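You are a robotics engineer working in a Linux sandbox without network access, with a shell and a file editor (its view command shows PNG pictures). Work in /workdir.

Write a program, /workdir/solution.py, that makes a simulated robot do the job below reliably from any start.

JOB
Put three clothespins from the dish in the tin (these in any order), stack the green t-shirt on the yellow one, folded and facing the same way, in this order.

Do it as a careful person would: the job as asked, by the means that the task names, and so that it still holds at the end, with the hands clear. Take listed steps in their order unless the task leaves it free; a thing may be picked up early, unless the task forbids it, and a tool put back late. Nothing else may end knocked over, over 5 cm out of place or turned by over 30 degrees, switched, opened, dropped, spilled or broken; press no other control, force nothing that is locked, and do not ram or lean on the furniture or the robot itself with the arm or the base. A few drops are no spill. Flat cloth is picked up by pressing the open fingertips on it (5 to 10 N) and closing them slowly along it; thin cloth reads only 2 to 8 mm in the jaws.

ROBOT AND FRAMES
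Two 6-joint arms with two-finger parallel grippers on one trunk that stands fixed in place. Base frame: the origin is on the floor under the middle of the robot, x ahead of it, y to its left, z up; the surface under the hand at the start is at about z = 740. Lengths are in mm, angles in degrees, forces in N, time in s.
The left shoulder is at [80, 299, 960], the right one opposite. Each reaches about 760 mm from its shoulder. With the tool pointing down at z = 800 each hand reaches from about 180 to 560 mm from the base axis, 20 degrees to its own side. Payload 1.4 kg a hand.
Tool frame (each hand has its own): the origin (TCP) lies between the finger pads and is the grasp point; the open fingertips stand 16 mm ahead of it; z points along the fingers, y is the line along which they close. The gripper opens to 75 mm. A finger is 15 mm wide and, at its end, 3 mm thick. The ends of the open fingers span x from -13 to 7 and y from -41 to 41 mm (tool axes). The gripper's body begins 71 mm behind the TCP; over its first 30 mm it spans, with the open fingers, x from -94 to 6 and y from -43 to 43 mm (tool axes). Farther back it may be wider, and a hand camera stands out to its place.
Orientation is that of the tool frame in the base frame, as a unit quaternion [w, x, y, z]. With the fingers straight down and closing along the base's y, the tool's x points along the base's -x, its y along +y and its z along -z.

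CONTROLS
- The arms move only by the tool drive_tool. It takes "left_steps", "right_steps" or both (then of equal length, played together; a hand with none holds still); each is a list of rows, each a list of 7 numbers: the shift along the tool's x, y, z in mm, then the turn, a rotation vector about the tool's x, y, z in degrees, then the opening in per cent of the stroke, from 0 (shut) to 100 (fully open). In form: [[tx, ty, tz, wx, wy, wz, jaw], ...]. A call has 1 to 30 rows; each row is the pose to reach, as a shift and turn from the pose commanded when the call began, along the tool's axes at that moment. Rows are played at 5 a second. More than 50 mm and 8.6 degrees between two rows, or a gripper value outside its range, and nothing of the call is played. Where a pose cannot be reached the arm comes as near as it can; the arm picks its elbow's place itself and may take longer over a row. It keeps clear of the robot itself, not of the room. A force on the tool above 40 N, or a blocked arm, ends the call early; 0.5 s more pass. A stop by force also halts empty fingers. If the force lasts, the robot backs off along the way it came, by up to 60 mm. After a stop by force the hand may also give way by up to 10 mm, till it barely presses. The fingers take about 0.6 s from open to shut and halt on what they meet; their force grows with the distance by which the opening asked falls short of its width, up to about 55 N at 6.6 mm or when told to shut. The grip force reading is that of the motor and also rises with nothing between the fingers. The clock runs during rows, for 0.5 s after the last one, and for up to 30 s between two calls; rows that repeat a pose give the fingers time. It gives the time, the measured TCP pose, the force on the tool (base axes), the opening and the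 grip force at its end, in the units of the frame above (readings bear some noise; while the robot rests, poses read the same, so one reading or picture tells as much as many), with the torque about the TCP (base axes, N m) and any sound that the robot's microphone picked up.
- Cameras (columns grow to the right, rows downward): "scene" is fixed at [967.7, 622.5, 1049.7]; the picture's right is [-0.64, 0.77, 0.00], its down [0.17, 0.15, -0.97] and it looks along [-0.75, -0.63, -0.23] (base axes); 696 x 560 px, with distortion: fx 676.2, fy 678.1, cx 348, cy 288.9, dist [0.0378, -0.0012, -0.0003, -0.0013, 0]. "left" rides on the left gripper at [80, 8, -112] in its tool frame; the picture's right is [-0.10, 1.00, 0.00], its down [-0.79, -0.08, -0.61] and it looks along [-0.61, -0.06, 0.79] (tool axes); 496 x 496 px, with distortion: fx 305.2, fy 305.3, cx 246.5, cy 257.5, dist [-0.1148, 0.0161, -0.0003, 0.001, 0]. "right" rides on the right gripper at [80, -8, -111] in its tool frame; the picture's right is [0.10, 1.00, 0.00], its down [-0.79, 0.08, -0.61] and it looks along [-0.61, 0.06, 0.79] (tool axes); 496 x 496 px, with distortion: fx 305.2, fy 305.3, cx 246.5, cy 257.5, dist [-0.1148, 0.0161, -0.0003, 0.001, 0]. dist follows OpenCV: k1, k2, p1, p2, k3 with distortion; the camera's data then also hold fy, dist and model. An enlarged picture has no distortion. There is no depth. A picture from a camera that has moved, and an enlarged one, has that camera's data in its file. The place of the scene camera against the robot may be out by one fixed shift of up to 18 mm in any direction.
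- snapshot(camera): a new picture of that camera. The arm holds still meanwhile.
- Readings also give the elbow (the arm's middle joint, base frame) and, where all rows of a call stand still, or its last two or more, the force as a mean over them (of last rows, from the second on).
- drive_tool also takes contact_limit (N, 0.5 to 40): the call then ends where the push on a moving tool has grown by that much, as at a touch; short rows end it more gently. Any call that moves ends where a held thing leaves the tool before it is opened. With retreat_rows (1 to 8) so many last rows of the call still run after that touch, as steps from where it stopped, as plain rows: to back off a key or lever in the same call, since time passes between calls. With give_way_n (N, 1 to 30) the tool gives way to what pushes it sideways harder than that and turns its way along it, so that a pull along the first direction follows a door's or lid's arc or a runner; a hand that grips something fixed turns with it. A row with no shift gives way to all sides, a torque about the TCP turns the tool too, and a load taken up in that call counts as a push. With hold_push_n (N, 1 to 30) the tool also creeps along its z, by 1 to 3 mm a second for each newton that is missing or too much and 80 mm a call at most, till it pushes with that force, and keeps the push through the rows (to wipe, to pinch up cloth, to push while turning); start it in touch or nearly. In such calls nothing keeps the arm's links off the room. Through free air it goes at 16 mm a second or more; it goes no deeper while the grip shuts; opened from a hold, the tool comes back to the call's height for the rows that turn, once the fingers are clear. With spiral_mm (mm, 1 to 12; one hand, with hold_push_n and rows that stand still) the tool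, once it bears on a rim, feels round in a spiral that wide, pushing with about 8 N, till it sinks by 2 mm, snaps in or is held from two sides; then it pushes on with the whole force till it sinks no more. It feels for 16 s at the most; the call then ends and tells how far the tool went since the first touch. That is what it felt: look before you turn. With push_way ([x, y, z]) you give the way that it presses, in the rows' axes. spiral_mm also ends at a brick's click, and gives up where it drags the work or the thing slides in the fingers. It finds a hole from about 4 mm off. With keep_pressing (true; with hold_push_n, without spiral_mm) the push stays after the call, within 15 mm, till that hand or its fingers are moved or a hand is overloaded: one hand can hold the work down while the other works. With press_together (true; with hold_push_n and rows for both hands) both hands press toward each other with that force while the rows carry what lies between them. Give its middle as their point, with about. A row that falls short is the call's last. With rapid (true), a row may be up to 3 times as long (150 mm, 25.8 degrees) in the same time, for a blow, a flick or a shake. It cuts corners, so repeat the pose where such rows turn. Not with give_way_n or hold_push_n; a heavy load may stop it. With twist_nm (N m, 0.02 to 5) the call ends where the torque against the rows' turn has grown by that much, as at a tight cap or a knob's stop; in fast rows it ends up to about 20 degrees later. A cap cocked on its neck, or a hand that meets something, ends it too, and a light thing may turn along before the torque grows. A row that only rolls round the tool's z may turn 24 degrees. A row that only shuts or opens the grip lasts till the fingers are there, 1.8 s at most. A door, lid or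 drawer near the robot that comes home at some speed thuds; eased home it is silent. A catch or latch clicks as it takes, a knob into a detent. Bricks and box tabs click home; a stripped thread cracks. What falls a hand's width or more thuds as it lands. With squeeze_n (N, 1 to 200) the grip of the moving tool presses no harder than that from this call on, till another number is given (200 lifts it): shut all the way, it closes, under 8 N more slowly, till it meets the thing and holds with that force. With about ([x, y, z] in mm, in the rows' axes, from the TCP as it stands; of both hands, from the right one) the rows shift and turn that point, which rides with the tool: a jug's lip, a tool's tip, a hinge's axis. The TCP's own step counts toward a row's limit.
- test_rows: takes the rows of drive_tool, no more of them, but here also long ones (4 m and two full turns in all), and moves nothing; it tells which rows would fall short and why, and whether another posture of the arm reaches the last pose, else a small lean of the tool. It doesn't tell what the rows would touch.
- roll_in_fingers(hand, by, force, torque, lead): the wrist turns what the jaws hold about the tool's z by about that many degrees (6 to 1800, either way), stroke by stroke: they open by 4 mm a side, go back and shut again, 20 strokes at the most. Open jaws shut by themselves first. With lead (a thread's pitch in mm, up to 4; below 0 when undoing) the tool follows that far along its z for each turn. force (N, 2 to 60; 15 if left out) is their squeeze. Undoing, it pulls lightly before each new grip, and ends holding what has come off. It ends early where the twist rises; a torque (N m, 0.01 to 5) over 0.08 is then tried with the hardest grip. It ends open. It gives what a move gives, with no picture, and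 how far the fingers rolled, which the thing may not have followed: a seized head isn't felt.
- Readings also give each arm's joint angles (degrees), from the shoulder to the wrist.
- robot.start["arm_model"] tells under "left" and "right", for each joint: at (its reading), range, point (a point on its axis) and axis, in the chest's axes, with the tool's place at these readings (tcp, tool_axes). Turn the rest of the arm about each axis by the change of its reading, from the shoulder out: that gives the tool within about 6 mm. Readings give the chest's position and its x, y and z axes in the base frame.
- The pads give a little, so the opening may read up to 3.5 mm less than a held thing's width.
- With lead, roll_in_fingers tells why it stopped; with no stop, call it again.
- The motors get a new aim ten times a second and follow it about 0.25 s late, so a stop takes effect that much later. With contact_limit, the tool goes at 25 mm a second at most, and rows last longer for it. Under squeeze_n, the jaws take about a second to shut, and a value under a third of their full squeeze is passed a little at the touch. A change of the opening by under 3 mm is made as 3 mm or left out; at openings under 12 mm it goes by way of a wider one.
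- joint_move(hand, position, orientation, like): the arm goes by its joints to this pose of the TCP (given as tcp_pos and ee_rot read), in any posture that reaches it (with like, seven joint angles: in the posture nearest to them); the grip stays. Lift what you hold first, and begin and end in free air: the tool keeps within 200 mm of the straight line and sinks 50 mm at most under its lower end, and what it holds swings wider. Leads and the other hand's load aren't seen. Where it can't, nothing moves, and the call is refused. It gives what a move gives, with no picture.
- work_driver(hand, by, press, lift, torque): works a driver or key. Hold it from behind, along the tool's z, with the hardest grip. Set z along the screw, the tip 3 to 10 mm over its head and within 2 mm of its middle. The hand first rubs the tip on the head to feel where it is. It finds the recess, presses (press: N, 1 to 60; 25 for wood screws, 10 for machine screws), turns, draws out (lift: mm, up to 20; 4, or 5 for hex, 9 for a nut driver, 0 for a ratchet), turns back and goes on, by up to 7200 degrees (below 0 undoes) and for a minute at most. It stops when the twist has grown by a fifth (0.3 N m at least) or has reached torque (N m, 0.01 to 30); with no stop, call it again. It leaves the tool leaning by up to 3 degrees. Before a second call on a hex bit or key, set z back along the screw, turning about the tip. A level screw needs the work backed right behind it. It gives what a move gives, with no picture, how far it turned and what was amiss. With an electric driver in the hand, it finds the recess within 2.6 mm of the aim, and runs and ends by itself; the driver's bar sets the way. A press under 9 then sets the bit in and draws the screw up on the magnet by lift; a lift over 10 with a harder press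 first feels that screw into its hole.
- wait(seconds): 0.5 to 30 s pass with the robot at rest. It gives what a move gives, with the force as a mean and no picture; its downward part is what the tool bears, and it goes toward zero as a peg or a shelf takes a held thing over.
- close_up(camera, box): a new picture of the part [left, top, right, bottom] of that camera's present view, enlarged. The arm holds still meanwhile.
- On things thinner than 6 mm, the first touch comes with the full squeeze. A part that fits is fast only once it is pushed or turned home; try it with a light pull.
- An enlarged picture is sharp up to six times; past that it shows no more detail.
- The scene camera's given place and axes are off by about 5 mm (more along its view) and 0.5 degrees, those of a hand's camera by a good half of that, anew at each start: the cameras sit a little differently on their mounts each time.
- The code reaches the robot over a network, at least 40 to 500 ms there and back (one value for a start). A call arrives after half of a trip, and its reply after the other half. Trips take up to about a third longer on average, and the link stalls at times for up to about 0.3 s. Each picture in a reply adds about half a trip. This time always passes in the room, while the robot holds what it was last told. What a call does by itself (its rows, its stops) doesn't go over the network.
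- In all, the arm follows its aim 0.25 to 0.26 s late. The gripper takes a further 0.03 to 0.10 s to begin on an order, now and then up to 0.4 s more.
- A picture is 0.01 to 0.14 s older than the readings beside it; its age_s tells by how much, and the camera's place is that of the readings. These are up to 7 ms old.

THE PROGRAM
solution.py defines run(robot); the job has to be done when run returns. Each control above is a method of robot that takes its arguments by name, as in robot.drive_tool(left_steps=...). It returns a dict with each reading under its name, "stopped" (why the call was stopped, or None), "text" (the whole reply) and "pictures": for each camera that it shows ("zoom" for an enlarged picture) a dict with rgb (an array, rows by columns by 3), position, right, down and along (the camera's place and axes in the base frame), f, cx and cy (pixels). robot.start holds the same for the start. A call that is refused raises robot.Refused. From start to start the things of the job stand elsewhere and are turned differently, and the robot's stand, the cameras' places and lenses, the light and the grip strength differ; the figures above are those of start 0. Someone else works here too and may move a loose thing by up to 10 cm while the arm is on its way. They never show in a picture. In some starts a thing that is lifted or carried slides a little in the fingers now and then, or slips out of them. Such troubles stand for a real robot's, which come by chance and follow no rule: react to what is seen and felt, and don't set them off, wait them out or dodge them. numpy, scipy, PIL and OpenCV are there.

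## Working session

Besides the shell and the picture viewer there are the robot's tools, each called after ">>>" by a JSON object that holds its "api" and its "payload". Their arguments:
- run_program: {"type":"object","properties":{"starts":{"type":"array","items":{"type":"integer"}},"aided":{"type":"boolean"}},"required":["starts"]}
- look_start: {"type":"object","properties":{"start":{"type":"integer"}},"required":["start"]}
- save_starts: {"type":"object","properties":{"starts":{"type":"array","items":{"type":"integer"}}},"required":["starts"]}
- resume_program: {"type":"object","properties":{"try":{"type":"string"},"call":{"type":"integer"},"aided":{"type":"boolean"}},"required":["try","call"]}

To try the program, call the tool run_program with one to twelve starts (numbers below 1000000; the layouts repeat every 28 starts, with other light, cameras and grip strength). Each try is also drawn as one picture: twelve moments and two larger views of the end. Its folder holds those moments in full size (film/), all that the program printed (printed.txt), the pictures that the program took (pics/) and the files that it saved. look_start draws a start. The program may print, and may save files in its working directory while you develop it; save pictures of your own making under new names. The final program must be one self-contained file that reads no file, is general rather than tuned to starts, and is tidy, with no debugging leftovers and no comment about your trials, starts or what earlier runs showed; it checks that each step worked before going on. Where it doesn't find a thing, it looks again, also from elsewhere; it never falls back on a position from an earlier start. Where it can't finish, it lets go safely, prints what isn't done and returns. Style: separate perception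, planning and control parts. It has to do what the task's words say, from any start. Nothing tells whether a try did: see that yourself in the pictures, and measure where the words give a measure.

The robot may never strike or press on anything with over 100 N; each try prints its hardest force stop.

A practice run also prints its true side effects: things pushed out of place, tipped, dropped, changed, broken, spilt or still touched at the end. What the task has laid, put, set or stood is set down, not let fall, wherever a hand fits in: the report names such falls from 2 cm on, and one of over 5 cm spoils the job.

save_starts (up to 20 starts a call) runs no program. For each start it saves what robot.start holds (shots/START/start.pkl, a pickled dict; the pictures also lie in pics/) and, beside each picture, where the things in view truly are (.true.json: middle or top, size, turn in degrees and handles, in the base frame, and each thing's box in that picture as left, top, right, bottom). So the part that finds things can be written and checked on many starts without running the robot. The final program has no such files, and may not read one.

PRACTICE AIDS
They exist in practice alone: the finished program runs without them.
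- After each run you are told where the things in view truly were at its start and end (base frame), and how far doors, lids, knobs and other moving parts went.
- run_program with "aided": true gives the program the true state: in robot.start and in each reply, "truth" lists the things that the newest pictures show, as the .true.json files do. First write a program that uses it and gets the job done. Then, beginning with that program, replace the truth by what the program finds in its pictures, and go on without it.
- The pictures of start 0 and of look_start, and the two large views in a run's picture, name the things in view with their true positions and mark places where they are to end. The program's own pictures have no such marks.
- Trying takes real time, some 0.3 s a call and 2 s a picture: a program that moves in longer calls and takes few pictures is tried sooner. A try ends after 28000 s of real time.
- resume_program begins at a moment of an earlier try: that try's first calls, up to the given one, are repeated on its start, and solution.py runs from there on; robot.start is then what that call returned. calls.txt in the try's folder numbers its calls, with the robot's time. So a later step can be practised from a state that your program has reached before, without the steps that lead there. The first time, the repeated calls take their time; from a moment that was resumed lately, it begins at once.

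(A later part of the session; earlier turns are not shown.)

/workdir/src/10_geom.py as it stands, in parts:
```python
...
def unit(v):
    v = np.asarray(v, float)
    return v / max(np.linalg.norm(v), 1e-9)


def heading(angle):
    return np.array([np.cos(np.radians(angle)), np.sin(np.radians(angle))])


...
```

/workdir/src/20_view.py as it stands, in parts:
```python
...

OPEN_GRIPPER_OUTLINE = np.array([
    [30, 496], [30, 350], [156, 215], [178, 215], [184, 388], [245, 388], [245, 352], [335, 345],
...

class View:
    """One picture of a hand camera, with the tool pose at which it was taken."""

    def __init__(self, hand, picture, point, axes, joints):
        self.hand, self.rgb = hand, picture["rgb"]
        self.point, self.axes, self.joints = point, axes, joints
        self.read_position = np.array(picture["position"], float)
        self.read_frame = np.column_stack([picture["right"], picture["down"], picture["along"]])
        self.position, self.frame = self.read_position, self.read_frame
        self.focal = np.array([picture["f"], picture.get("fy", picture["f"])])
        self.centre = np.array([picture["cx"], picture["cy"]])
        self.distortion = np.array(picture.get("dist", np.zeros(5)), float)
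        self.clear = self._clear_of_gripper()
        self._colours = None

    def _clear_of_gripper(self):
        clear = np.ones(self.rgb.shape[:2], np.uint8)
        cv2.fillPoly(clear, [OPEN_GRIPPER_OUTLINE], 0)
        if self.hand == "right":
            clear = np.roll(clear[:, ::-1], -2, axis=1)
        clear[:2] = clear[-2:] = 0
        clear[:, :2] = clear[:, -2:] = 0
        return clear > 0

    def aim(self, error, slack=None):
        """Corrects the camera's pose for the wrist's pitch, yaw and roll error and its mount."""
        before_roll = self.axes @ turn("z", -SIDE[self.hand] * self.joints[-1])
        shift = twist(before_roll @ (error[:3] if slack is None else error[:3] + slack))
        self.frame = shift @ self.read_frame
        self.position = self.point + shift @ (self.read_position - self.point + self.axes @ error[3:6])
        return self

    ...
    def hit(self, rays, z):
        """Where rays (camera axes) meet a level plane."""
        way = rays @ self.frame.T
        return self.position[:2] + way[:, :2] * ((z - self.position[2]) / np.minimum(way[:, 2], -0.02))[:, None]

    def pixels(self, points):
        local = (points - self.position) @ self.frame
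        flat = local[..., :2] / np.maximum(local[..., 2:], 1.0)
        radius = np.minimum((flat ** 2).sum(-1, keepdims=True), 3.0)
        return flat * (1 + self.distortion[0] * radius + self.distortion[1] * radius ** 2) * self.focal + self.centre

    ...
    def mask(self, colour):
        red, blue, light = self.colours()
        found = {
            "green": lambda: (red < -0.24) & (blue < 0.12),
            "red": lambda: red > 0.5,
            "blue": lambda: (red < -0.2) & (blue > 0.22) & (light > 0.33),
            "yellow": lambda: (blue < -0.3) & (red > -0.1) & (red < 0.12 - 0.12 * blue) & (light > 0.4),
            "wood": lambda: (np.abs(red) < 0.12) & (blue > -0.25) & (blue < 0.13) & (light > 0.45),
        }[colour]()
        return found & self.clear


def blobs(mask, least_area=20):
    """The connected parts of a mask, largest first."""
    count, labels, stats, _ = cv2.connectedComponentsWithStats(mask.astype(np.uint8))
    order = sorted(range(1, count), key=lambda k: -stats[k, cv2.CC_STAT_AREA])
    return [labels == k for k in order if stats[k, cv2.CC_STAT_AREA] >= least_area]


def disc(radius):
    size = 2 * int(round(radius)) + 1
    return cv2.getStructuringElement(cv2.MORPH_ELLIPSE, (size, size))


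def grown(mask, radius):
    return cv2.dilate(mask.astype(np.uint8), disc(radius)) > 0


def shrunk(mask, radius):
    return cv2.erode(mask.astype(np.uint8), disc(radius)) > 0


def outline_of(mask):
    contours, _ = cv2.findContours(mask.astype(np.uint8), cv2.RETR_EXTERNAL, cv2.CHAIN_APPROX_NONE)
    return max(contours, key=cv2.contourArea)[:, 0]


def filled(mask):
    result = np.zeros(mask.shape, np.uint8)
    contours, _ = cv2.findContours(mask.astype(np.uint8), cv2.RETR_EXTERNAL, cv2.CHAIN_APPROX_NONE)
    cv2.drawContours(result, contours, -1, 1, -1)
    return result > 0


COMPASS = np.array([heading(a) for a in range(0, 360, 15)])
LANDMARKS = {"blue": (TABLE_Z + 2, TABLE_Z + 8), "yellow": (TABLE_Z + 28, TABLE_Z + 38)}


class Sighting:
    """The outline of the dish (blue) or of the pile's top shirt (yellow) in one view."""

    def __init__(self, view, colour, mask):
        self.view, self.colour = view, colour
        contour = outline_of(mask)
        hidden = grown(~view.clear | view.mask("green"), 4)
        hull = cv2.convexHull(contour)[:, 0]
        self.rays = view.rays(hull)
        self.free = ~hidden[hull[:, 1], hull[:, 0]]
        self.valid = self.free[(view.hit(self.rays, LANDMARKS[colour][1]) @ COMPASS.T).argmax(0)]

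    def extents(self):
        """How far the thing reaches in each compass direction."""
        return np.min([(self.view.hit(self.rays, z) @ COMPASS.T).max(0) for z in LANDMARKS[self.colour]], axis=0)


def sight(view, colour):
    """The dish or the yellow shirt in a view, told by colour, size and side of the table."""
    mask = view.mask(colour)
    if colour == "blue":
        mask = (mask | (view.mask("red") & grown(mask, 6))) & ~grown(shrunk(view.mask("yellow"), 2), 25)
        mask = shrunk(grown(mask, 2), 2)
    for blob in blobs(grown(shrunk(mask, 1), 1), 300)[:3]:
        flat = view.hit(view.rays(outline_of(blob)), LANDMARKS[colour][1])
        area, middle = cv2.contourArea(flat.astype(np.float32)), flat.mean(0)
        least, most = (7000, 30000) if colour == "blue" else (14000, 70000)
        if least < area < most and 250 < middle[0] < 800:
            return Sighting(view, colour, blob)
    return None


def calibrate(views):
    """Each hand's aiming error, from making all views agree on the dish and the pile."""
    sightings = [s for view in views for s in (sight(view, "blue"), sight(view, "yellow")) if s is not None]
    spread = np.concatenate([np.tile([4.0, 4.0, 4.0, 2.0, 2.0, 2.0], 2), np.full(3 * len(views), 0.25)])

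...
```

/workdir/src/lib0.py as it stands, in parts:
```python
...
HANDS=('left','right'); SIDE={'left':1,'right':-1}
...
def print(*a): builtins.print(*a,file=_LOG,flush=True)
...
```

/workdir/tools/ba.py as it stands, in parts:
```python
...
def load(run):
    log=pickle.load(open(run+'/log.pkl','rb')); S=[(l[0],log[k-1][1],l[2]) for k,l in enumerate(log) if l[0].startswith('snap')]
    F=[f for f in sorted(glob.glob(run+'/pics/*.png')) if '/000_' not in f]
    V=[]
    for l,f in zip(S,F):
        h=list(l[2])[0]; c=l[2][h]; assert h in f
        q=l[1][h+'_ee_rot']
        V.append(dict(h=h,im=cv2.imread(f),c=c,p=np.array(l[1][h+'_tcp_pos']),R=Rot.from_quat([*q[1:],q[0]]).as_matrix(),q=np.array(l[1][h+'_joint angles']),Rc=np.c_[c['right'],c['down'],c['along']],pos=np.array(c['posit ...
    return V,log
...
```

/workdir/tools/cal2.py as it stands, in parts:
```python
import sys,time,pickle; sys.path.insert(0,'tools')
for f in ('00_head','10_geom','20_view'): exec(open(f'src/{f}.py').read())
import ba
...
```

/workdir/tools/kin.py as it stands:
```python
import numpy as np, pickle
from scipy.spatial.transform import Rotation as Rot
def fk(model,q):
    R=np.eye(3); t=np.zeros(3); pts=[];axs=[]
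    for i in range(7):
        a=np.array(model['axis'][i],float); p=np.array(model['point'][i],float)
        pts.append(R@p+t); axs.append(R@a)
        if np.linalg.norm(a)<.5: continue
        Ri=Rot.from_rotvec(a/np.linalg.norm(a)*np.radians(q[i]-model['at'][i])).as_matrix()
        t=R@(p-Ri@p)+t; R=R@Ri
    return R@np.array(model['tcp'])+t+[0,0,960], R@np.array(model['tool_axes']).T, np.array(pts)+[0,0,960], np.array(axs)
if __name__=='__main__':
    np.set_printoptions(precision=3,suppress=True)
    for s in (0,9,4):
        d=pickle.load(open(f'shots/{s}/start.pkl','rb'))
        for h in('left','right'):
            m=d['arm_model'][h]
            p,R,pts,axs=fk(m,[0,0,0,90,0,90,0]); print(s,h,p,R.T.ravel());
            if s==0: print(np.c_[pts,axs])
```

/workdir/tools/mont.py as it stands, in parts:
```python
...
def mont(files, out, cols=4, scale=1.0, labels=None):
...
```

```bash
cd /workdir; python3 - <<'EOF'
s=open('src/20_view.py').read()
s=s[:s.index("COMPASS =")]
s+='''COMPASS = np.array([heading(a) for a in range(0, 360, 15)])
LANDMARKS = {"blue": (TABLE_Z + 2, TABLE_Z + 8), "yellow": (TABLE_Z + 28, TABLE_Z + 38)}
EDGE_BANDS = {"near": (120.0, 400.0), "far": (680.0, 1500.0)}


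class Sighting:
    """The outline of the dish (blue) or of the pile's top shirt (yellow) in one view."""

    def __init__(self, view, colour, mask):
        self.view, self.colour = view, colour
        hidden = grown(~view.clear | view.mask("green"), 4)
        hull = cv2.convexHull(outline_of(mask))[:, 0]
        self.rays = view.rays(hull)
        free = ~hidden[hull[:, 1], hull[:, 0]]
        valid = free[(view.hit(self.rays, LANDMARKS[colour][1]) @ COMPASS.T).argmax(0)]
        self.valid = valid[:12] & valid[12:]

    def extents(self):
        """How far the thing reaches in each compass direction."""
        return np.min([(self.view.hit(self.rays, z) @ COMPASS.T).max(0) for z in LANDMARKS[self.colour]], axis=0)

    def middles(self):
        extents = self.extents()
        return (extents[:12] - extents[12:]) / 2

    def widths(self):
        extents = self.extents()
        return extents[:12] + extents[12:]


def sight(view, colour):
    """The dish or the yellow shirt in a view, told by colour and size."""
    mask = view.mask(colour)
    if colour == "blue":
        mask = (mask | (view.mask("red") & grown(mask, 6))) & ~grown(shrunk(view.mask("yellow"), 2), 25)
        mask = shrunk(grown(mask, 2), 2)
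    for blob in blobs(grown(shrunk(mask, 1), 1), 300)[:3]:
        flat = view.hit(view.rays(outline_of(blob)), LANDMARKS[colour][1])
        area, middle = cv2.contourArea(flat.astype(np.float32)), flat.mean(0)
        least, most = (7000, 30000) if colour == "blue" else (14000, 70000)
        if least < area < most and 250 < middle[0] < 800:
            return Sighting(view, colour, blob)
    return None


def table_edges(view):
    """Rays to the table's near and far edge, as far as the view shows them."""
    wood = view.mask("wood")
    rim = np.zeros(wood.shape, np.uint8)
    for blob in blobs(grown(shrunk(wood, 2), 2), 1500):
        cv2.polylines(rim, [outline_of(blob)], True, 1)
    rim[grown(~view.clear, 3)] = 0
    rows, columns = np.nonzero(rim)
    if len(rows) < 50:
        return {}
    rays = view.rays(np.column_stack([columns, rows]))
    flat = view.hit(rays, TABLE_Z)
    rng, edges = np.random.default_rng(0), {}
    for name, (least, most) in EDGE_BANDS.items():
        band = np.flatnonzero((flat[:, 0] > least) & (flat[:, 0] < most))
        if len(band) < 80:
            continue
        first, second = rng.choice(band, (2, 300))
        run = flat[first] - flat[second]
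        lengthwise = (np.abs(run[:, 1]) > 120) & (np.abs(run[:, 0]) < 0.3 * np.abs(run[:, 1]))
        if not lengthwise.any():
            continue
        planes = np.cross(rays[first], rays[second])[lengthwise]
        planes /= np.linalg.norm(planes, axis=1, keepdims=True)
        offsets = planes @ rays.T * view.focal[0]
        beyond = np.minimum((offsets > 4).mean(1), (offsets < -4).mean(1))
        support = (np.abs(offsets[:, band]) < 1.0) & (beyond < 0.04)[:, None]
        best = band[support[support.sum(1).argmax()]]
        if len(best) >= 80:
            best = best[np.argsort(flat[best, 1])]
            edges[name] = np.array([rays[part].mean(0) for part in np.array_split(best, 6)])
    return edges


class Calibration:
    """What is wrong with the hand cameras' read poses, found from the table's edges, dish and pile."""

    ERROR_SPREAD = np.array([4.0, 4.0, 4.0, 2.5, 2.5, 2.5])
    SLACK = 0.3

    def __init__(self, views):
        self.error = {hand: np.zeros(6) for hand in HANDS}
        self.table = np.array([260.0, 950.0, 0.0])
        self.sightings = [s for view in views for s in (sight(view, "blue"), sight(view, "yellow")) if s is not None]
        self._drop_partly_hidden()
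        edges = [table_edges(view) for view in views]

        def misfit(x, scale):
            self.error = {"left": x[:6] * self.ERROR_SPREAD, "right": x[6:12] * self.ERROR_SPREAD}
            self.table = np.array([260.0, 950.0, 0.0]) + x[12:15] * [100, 200, 6]
            parts = []
            for k, view in enumerate(views):
                view.aim(self.error[view.hand], x[15 + 3 * k:18 + 3 * k] * self.SLACK)
                parts.append(self._edge_misfit(view, edges[k]))
            for colour in LANDMARKS:
                group = [s for s in self.sightings if s.colour == colour]
                if len(group) > 1:
                    middles, valid = np.array([s.middles() for s in group]), np.array([s.valid for s in group])
                    mean = (middles * valid).sum(0) / np.maximum(valid.sum(0), 1)
                    parts.append((middles - mean)[valid] / 2.0)
            return np.concatenate([soft(np.concatenate(parts), scale), x])

        x = np.zeros(15 + 3 * len(views))
        for scale in (20.0, 4.0, 1.5):
            x = least_squares(misfit, x, args=(scale,), max_nfev=8).x
        self.residual = float(np.median(np.abs(misfit(x, 1.5)[:-len(x)])))

    def _drop_partly_hidden(self):
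        for colour in LANDMARKS:
            group = [s for s in self.sightings if s.colour == colour]
            if len(group) > 2:
                widths = np.ma.array([s.widths() for s in group], mask=[~s.valid for s in group])
                usual = np.ma.median(widths, axis=0).filled(1.0)
                for s in group:
                    s.valid &= np.abs(s.widths() / usual - 1) < 0.15

    def _edge_misfit(self, view, edges):
        """How far, in half pixels, the seen edges lie from the table's."""
        parts = [np.zeros(0)]
        for name, rays in edges.items():
            anchor = np.array([self.table[0 if name == "near" else 1], 0.0, TABLE_Z])
            plane = unit(np.cross(anchor - view.position, np.append(heading(90 + self.table[2]), 0.0)))
            parts.append(rays @ view.frame.T @ plane * view.focal[0] * 2)
        return np.concatenate(parts)

    def apply(self, view):
        """Aims a new view, with a last correction from the table's edges."""
        error = self.error[view.hand]
        edges = table_edges(view.aim(error))

        def misfit(x):
            view.aim(error, x * self.SLACK)
            return np.concatenate([soft(self._edge_misfit(view, edges), 3.0), x])

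        misfit(least_squares(misfit, np.zeros(3), max_nfev=8).x)
        return view

    def near_edge(self, y):
        return self.table[0] - y * np.tan(np.radians(self.table[2]))


def soft(residuals, scale):
    """Residuals whose squares grow only slowly past scale, so that outliers count little."""
    return np.sign(residuals) * scale * np.sqrt(np.log1p((residuals / scale) ** 2))


'''
open('src/20_view.py','w').write(s)
EOF
cat > tools/cal1.py <<'EOF'
import sys,time; sys.path.insert(0,'tools')
for f in ('00_head','10_geom','20_view'): exec(open(f'src/{f}.py').read())
import ba
np.set_printoptions(precision=1,suppress=True,linewidth=170)
for run in sys.argv[1:]:
    V,log=ba.load(run); T={t['name']:t for l in log for t in l[1].get('truth',[])}
    views=[View(v['h'],dict(v['c'],rgb=v['im'][...,::-1]),v['p'],v['R'],v['q']) for v in V]
    t=time.time(); C=Calibration(views); print(run,C.error,C.table,'res %.2f'%C.residual,'%.1fs'%(time.time()-t))
    print('   ',' '.join(''.join(k[0] for k in table_edges(v)) or '-' for v in views))
    for s in C.sightings:
        n='dish' if s.colour=='blue' else 'folded yellow t-shirt'
        a=s.middles(); s.view.aim(C.error[s.view.hand]); e=s.middles(); v=s.valid
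        if v.sum()<6 or n not in T: continue
        c=[np.linalg.lstsq(COMPASS[:12][v],x[v],rcond=None)[0]-T[n]['centre'][:2] for x in(a,e)]
        print('  ',views.index(s.view),s.view.hand[0]+s.colour[0],c[0].round(),c[1].round(),end=';')
    print()
EOF
python3 tools/cal1.py runs/004_start*
```

```text
runs/004_start1 {'left': array([-0.3,  0.7,  0.3,  2.3, -0.6, -9.1]), 'right': array([-3. , -0.8, -1.6, -8. , -9.7, -6.9])} [ 279.2 1132.8   -1.6] res 0.61 9.6s
    n f n n - - n n n - n n n f n n - - n f
   0 lb [21.  7.] [19.  7.];   1 lb [13.  3.] [27.  8.];   2 lb [20.  1.] [32.  3.];   3 lb [19.  3.] [11.  8.];   4 lb [17.  2.] [14.  1.];   5 lb [18.  3.] [20.  3.];   6 lb [14.  7.] [18.  8.];   7 lb [12.  0.] [17.  2.];   9 lb [17. -5.] [13. -6.];   10 lb [21.  5.] [20.  5.];   11 ry [-13.   5.] [-12.   6.];   13 rb [18. -1.] [ 12. -10.];   16 ry [-7.  1.] [-6.  1.];   18 ry [-9.  1.] [-15.   1.];   19 rb [18. -1.] [ 12. -11.];
runs/004_start12 {'left': array([-0.1, -0.8, -1.4, -3. ,  3.1, -1.1]), 'right': array([ 0.6,  1.1, -0.5, -3.8,  6.5, -1.2])} [ 221.9 1022.5    0. ] res 0.36 7.9s
    n f n n - f n n n - n n - f n n - - n f
   0 lb [-12.  -7.] [-13. -10.];   1 lb [-11.  -5.] [-13.  -6.];   2 lb [-11.  -5.] [-13.  -5.];   3 lb [-14.  -8.] [-11. -11.];   4 lb [-10.  -5.] [-8. -5.];   5 lb [-7. -4.] [-10.  -4.];   6 lb [-15.  -5.] [-20.  -7.];   7 lb [-8. -3.] [-12.  -3.];   9 lb [-8. -2.] [-7. -2.];   10 lb [-12.  -6.] [-13.  -7.];   11 ry [-9. -3.] [-11.  -3.];   12 ry [-12.   1.] [-13.   1.];   15 rb [-10.  -6.] [-9. -7.];   18 ry [-7. -4.] [-5. -6.];
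runs/004_start20 {'left': array([ 0.1, -0.5, -4.5, -2.5,  0.5, -3. ]), 'right': array([ 1.2,  0.1, -1.4,  2.3, -2.7,  4.6])} [ 272.8 1130.2    0.6] res 0.36 8.0s
    n f n n - - n n n - n - n nf n n - - n nf
   0 lb [-2. -1.] [-2. -1.];   1 lb [-1. -1.] [-3. -4.];   2 lb [-2. -1.] [-3. -2.];   3 lb [-4. -1.] [-0. -2.];   5 lb [-2. -1.] [-4. -3.];   6 lb [-6.  2.] [-10.   1.];   7 lb [-1.  1.] [-2.  0.];   9 lb [-2. -0.] [-1. -1.];   10 lb [-1. -1.] [-1. -2.];   11 ry [-7. -7.] [-7. -8.];   12 rb [-6.  1.] [-11.  -9.];   13 rb [-3. -0.] [-4.  2.];   14 rb [-2.  1.] [1. 8.];   15 rb [-7.  7.] [ 1. 16.];   18 ry [-3. -7.] [ 1. -7.];   19 rb [-3. -0.] [-3. -0.];
runs/004_start6 {'left': array([ 0.3, -0.9, -0.5,  0.8,  1.6,  0.1]), 'right': array([ 2.7, -1.1, -4.1, -0.8,  0.1,  5.3])} [ 272.5 1097.7    0.4] res 0.37 6.5s
    n f n n - f n n n - n - n f n n - - - f
   1 lb [-9.  2.] [-10.  -1.];   2 lb [-9.  1.] [-11.  -1.];   3 lb [-10.   1.] [-9. -2.];   4 lb [-8.  2.] [-6.  2.];   5 lb [-8.  2.] [-9.  1.];   6 lb [-10.   2.] [-14.   0.];   7 lb [-5.  5.] [-6.  4.];   8 lb [-11.   4.] [-18.   3.];   9 lb [-7.  3.] [-5.  4.];   10 lb [-9.  2.] [-10.   1.];   12 ry [-10.  14.] [-9. 12.];   13 rb [-10.   3.] [-10.   6.];   15 rb [-9.  4.] [-5. 15.];   18 ry [ 5. 10.] [ 8. 13.];   19 rb [-11.   3.] [-11.   6.];
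```

```bash
cd /workdir; sed -i 's/turn("z", -SIDE\[self.hand\] \* self.joints\[-1\])/turn("z", SIDE[self.hand] * self.joints[-1])/' src/20_view.py; python3 tools/cal1.py runs/004_start*
```

```text
runs/004_start1 {'left': array([ 3.1,  2.4, -1.5, -1.5, -1.2, -6.1]), 'right': array([ 0.4, -3.6, -3.1, -1.1,  1.6, -3.7])} [ 278.4 1122.9   -0.2] res 0.33 8.8s
    n f n n - - n n n - n n n f n n - - n f
   0 lb [ 3. -1.] [2. 1.];   1 lb [ 4. -5.] [ 6. -6.];   2 lb [ 4. -6.] [ 5. -8.];   3 lb [ 5. -2.] [2. 1.];   4 lb [ 3. -3.] [ 3. -3.];   5 lb [ 4. -3.] [ 5. -3.];   6 lb [-5.  4.] [-8.  2.];   7 lb [ 5. -6.] [ 4. -6.];   9 lb [ 6. -9.] [  6. -10.];   10 lb [ 3. -2.] [ 2. -1.];   11 ry [-5.  3.] [-5.  3.];   13 rb [ 3. -5.] [ 4. -4.];   16 ry [-5.  4.] [-5.  5.];   18 ry [-5.  1.] [-5. -0.];   19 rb [ 4. -5.] [ 5. -5.];
runs/004_start12 {'left': array([-0.6, -2.5, -1. , -3.2,  2.2, -4. ]), 'right': array([-0.3,  0.1, -0.2, -3.4,  2.1, -1.3])} [ 225.6 1066.5   -0.4] res 0.29 8.9s
    n f n n - f n n n - n n - f n n - - n f
   0 lb [ 2. -4.] [ 1. -5.];   1 lb [ 2. -3.] [ 2. -2.];   2 lb [ 1. -2.] [ 2. -2.];   3 lb [-0. -4.] [-1. -6.];   4 lb [ 1. -3.] [ 2. -3.];   5 lb [ 2. -3.] [ 3. -2.];   6 lb [-3. -2.] [-3. -2.];   7 lb [-2. -1.] [-1.  1.];   9 lb [ 2. -1.] [ 2. -1.];   10 lb [ 2. -3.] [ 0. -3.];   11 ry [-7. -3.] [-6. -3.];   12 ry [-8. -0.] [-8. -1.];   15 rb [ 1. -3.] [2. 1.];   18 ry [-4. -3.] [-4. -3.];
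runs/004_start20 {'left': array([-0.8,  0.1, -3.6, -4.1,  1.6, -3. ]), 'right': array([ 0.2,  2. , -0.7, -1.1, -4.8, -0.9])} [ 271.1 1117.9   -0.2] res 0.27 7.9s
    n f n n - - n n n - n - n nf n n - - n nf
   0 lb [-0.  0.] [-3.  0.];   1 lb [-1.  0.] [-1. -0.];   2 lb [-1.  1.] [1. 2.];   3 lb [-3. -0.] [-4. -0.];   5 lb [-1.  0.] [-1. -0.];   6 lb [-3.  2.] [-5.  3.];   7 lb [0. 1.] [1. 2.];   9 lb [-1.  0.] [-0.  0.];   10 lb [0. 0.] [-2. -1.];   11 ry [-14.  -5.] [-14.  -6.];   12 rb [-4.  2.] [-8. -7.];   13 rb [-1.  0.] [-2. -1.];   14 rb [ 1. -0.] [3. 2.];   15 rb [-4.  4.] [-2.  9.];   18 ry [-7. -6.] [-7. -6.];   19 rb [-1.  0.] [-1. -3.];
runs/004_start6 {'left': array([-0.9, -2.2,  0.5,  0.3, -1. , -2.7]), 'right': array([ 3.6,  2. , -3.5, -3.7, -3.1, -4.3])} [ 273.9 1130.4   -0.3] res 0.25 7.6s
    n f n n - f n n n - n - n f n n - - - f
   1 lb [2. 2.] [3. 3.];   2 lb [3. 2.] [5. 2.];   3 lb [1. 2.] [-0.  0.];   4 lb [3. 2.] [3. 2.];   5 lb [3. 3.] [3. 1.];   6 lb [3. 1.] [3. 1.];   7 lb [2. 3.] [3. 4.];   8 lb [3. 2.] [1. 2.];   9 lb [2. 2.] [2. 3.];   10 lb [3. 2.] [2. 2.];   12 ry [-9. -2.] [-8.  0.];   13 rb [4. 1.] [ 5. -1.];   15 rb [2. 2.] [1. 5.];   18 ry [-5. -9.] [ -5. -11.];   19 rb [3. 1.] [ 3. -2.];
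```

```bash
cd /workdir; python3 - <<'EOF'
s=open('src/20_view.py').read()
a=s.index("OPEN_GRIPPER_OUTLINE ="); b=s.index("class View:")
s=s[:a]+'''def gripper_parts(opening):
    """Corner points of the two fingers and of the gripper's body, in the tool's axes."""
    parts = [np.array([[x, y, z] for x in (-94, 6) for y in (-48, 48) for z in (-71, -110)], float)]
    for side in (-1, 1):
        inner = side * opening / 2
        parts.append(np.array([[x, inner + side * y, z] for z, xs, thickness in
                               ((TIP_AHEAD, (-13, 7), 3), (-71, (-60, 8), 21))
                               for x in xs for y in (0, thickness)]))
    return parts


'''+s[b:]
s=s.replace("def __init__(self, hand, picture, point, axes, joints):","def __init__(self, hand, picture, point, axes, joints, opening):").replace("self._clear_of_gripper()","self._clear_of_gripper(opening)")
a=s.index("    def _clear_of_gripper"); b=s.index("        clear[:2] =")
s=s[:a]+'''    def _clear_of_gripper(self, opening):
        clear = np.ones(self.rgb.shape[:2], np.uint8)
        for part in gripper_parts(opening):
            corners = self.pixels(part @ self.axes.T + self.point).round().astype(np.int32)
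            cv2.fillConvexPoly(clear, cv2.convexHull(corners), 0)
        clear = cv2.erode(clear, disc(8))
'''+s[b:]
s=s.replace('''            "wood": lambda''','''            "grey": lambda: (red > -0.19) & (red < 0.03) & (blue > 0.085) & (light > 0.4),
            "wood": lambda''')
open('src/20_view.py','w').write(s)
s=open('tools/ba.py').read()
s=s.replace("V.append(dict(h=h,","V.append(dict(h=h,w=l[1][h+'_grip_width'],")
open('tools/ba.py','w').write(s)
EOF
cat > tools/t1.py <<'EOF'
import sys,time; sys.path.insert(0,'tools')
for f in ('00_head','10_geom','20_view'): exec(open(f'src/{f}.py').read())
import ba; from mont import mont
ims=[]
for run,ks in (('runs/004_start6',(0,4,6,14)),('runs/004_start1',(0,4,6,14)),('runs/004_start12',(0,4,8,15))):
    V,log=ba.load(run)
    for k in ks:
        v=V[k]; w=View(v['h'],dict(v['c'],rgb=v['im'][...,::-1]),v['p'],v['R'],v['q'],v['w']); im=v['im'].copy()
        im[w.mask('grey')]=(255,0,255); im[w.clear^shrunk(w.clear,1)]=(0,255,255); ims.append(im)
mont(ims,'v/a.jpg',4,.8)
EOF
python3 tools/t1.py
```

```text
(no output)
```

View /workdir/v/a.jpg

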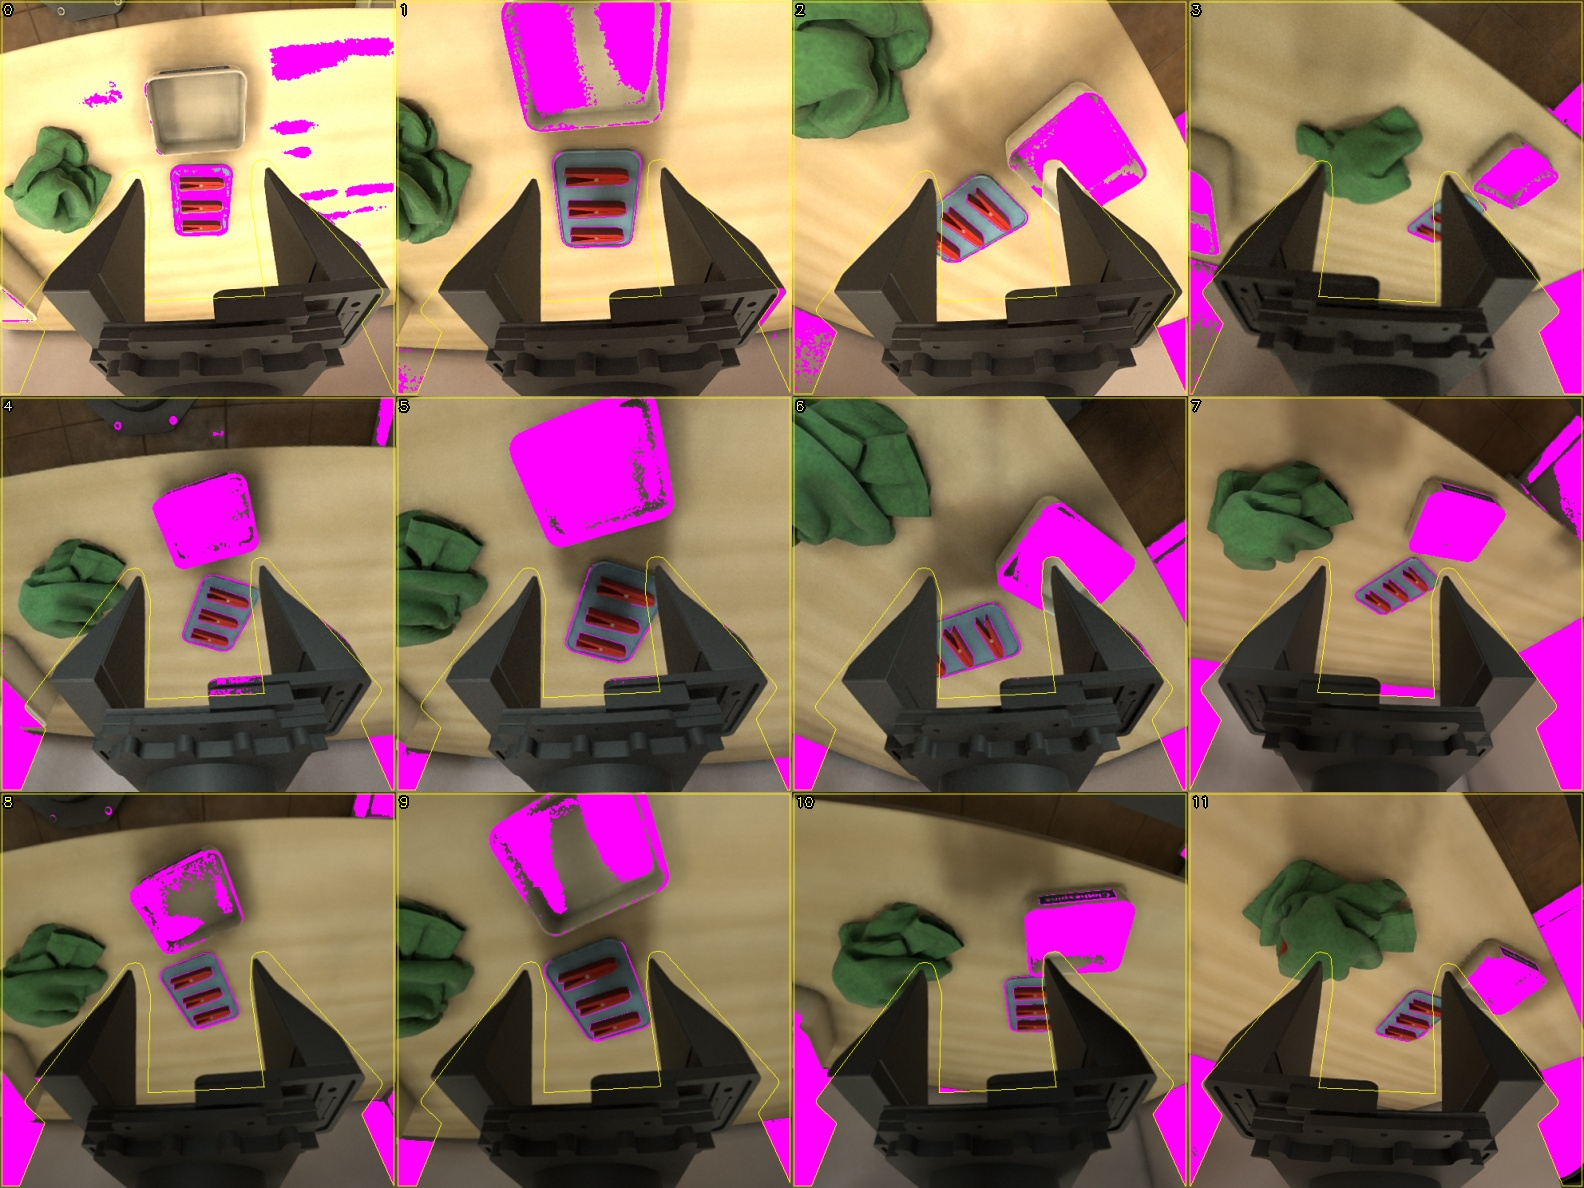

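```bash
cd /workdir && ls && ls src tools exp runs && wc -l src/* && cat src/00_head.py src/10_geom.py
```

```text
exp
pics
runs
shots
solution.py
src
start0
tools
v
exp:
e1.py
e2.py
e3.py

runs:
003_start1
004_start1
004_start12
004_start20
004_start6
005_start1
005_start18
005_start2
005_start25

src:
00_head.py
10_geom.py
20_view.py
lib0.py

tools:
ba.py
ba2.py
cal1.py
cal2.py
camerr.py
col.py
kin.py
mont.py
t1.py
   23 src/00_head.py
   96 src/10_geom.py
  275 src/20_view.py
  107 src/lib0.py
  501 total
"""Puts three clothespins in the tin, then spreads, folds and stacks the green t-shirt.

Parts: geometry, perception, planning, control, and the job's steps.
Lengths are in mm and angles in degrees, in the robot's base frame.
"""
import cv2
import numpy as np
from scipy.optimize import least_squares
from scipy.spatial.transform import Rotation

HANDS = ("left", "right")
OTHER = {"left": "right", "right": "left"}
SIDE = {"left": 1.0, "right": -1.0}
TABLE_Z = 740.0
TIP_AHEAD = 16.0        # fingertips ahead of the TCP
STROKE = 75.0           # widest opening of a gripper
UP = np.array([0.0, 0.0, 1.0])


class Failure(Exception):
    """A step that could not be done."""


# ----------------------------------------------------------------------------
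# Geometry
# ----------------------------------------------------------------------------

JOINT_LIMITS = np.array([[-145, 170], [-85, 115], [5, 172], [-86, 86], [5, 175], [-115, 115]])
UPPER_ARM, FOREARM, FOREARM_BEND = 264.0, 252.2, 13.76
WRIST, HAND_LENGTH, HAND_OFFSET = 74.0, 166.3, 44.0
LONGEST_REACH = 508.0   # shoulder to wrist


def turn(axis, angle):
    return Rotation.from_euler(axis, angle, degrees=True).as_matrix()


def twist(vector):
    return Rotation.from_rotvec(vector, degrees=True).as_matrix()


def unit(v):
    v = np.asarray(v, float)
    return v / max(np.linalg.norm(v), 1e-9)


def heading(angle):
    return np.array([np.cos(np.radians(angle)), np.sin(np.radians(angle))])


def angle_of(v):
    return float(np.degrees(np.arctan2(v[1], v[0])))


def normal_of(v):
    """The vector turned a quarter turn to the left."""
    return np.array([-v[1], v[0]])


def wrap(angle, period=360.0):
    return (angle + period / 2) % period - period / 2


def at_height(xy, z):
    return np.array([xy[0], xy[1], z], float)


def arm_base(hand):
    return np.array([60.0, 300.0 * SIDE[hand]])


def bearing(hand, point):
    return angle_of(np.asarray(point)[:2] - arm_base(hand))


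def tool_axes(toward, lean=0.0, yaw=None):
    """Fingers down, leaning toward one direction; the camera looks toward yaw."""
    roll = 0.0 if yaw is None else toward - yaw
    return turn("z", toward) @ turn("y", -lean) @ np.diag([-1.0, 1.0, -1.0]) @ turn("z", roll)


def joint_angles(hand, point, axes):
    """The six joint angles of a tool pose, or None beyond the arm's reach."""
    wrist = point - HAND_LENGTH * axes[:, 2] - HAND_OFFSET * axes[:, 0]
    offset = wrist[:2] - arm_base(hand)
    swing = angle_of(offset)
    local = turn("z", -swing) @ axes
    yaw = np.degrees(np.arcsin(np.clip(local[1, 2], -1, 1)))
    pitch = np.degrees(np.arctan2(-local[2, 2], local[0, 2]))
    out, up = np.array([np.linalg.norm(offset) - 20, wrist[2] - 960]) - WRIST * heading(-pitch)
    span = np.hypot(out, up)
    if not 60 < span < LONGEST_REACH:
        return None
    bend = np.arccos((span ** 2 - UPPER_ARM ** 2 - FOREARM ** 2) / (2 * UPPER_ARM * FOREARM))
    shoulder = np.degrees(np.arctan2(out, up) - np.arctan2(
        FOREARM * np.sin(bend), UPPER_ARM + FOREARM * np.cos(bend)))
    elbow = np.degrees(bend) + FOREARM_BEND
    rest = (turn("y", pitch) @ turn("z", yaw)).T @ local
    roll = np.degrees(np.arctan2(rest[2, 1], rest[1, 1]))
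    side = SIDE[hand]
    return np.array([-side * swing, shoulder, elbow, pitch - shoulder - elbow + 90,
                     90 + side * yaw, -side * roll])


def reachable(hand, point, axes, margin=0.0):
    q = joint_angles(hand, np.asarray(point, float), axes)
    return q is not None and bool(np.all((q > JOINT_LIMITS[:, 0] + margin)
                                         & (q < JOINT_LIMITS[:, 1] - margin)))


def least_lean(hand, point, yaw=None, start=0.0, limit=115.0):
    """The tool axes that reach a point with the fingers nearest to straight down, or None."""
    for lean in np.arange(start, limit + 1, 2.0):
        axes = tool_axes(bearing(hand, point), lean, yaw)
        if reachable(hand, point, axes):
            return axes
    return None
```

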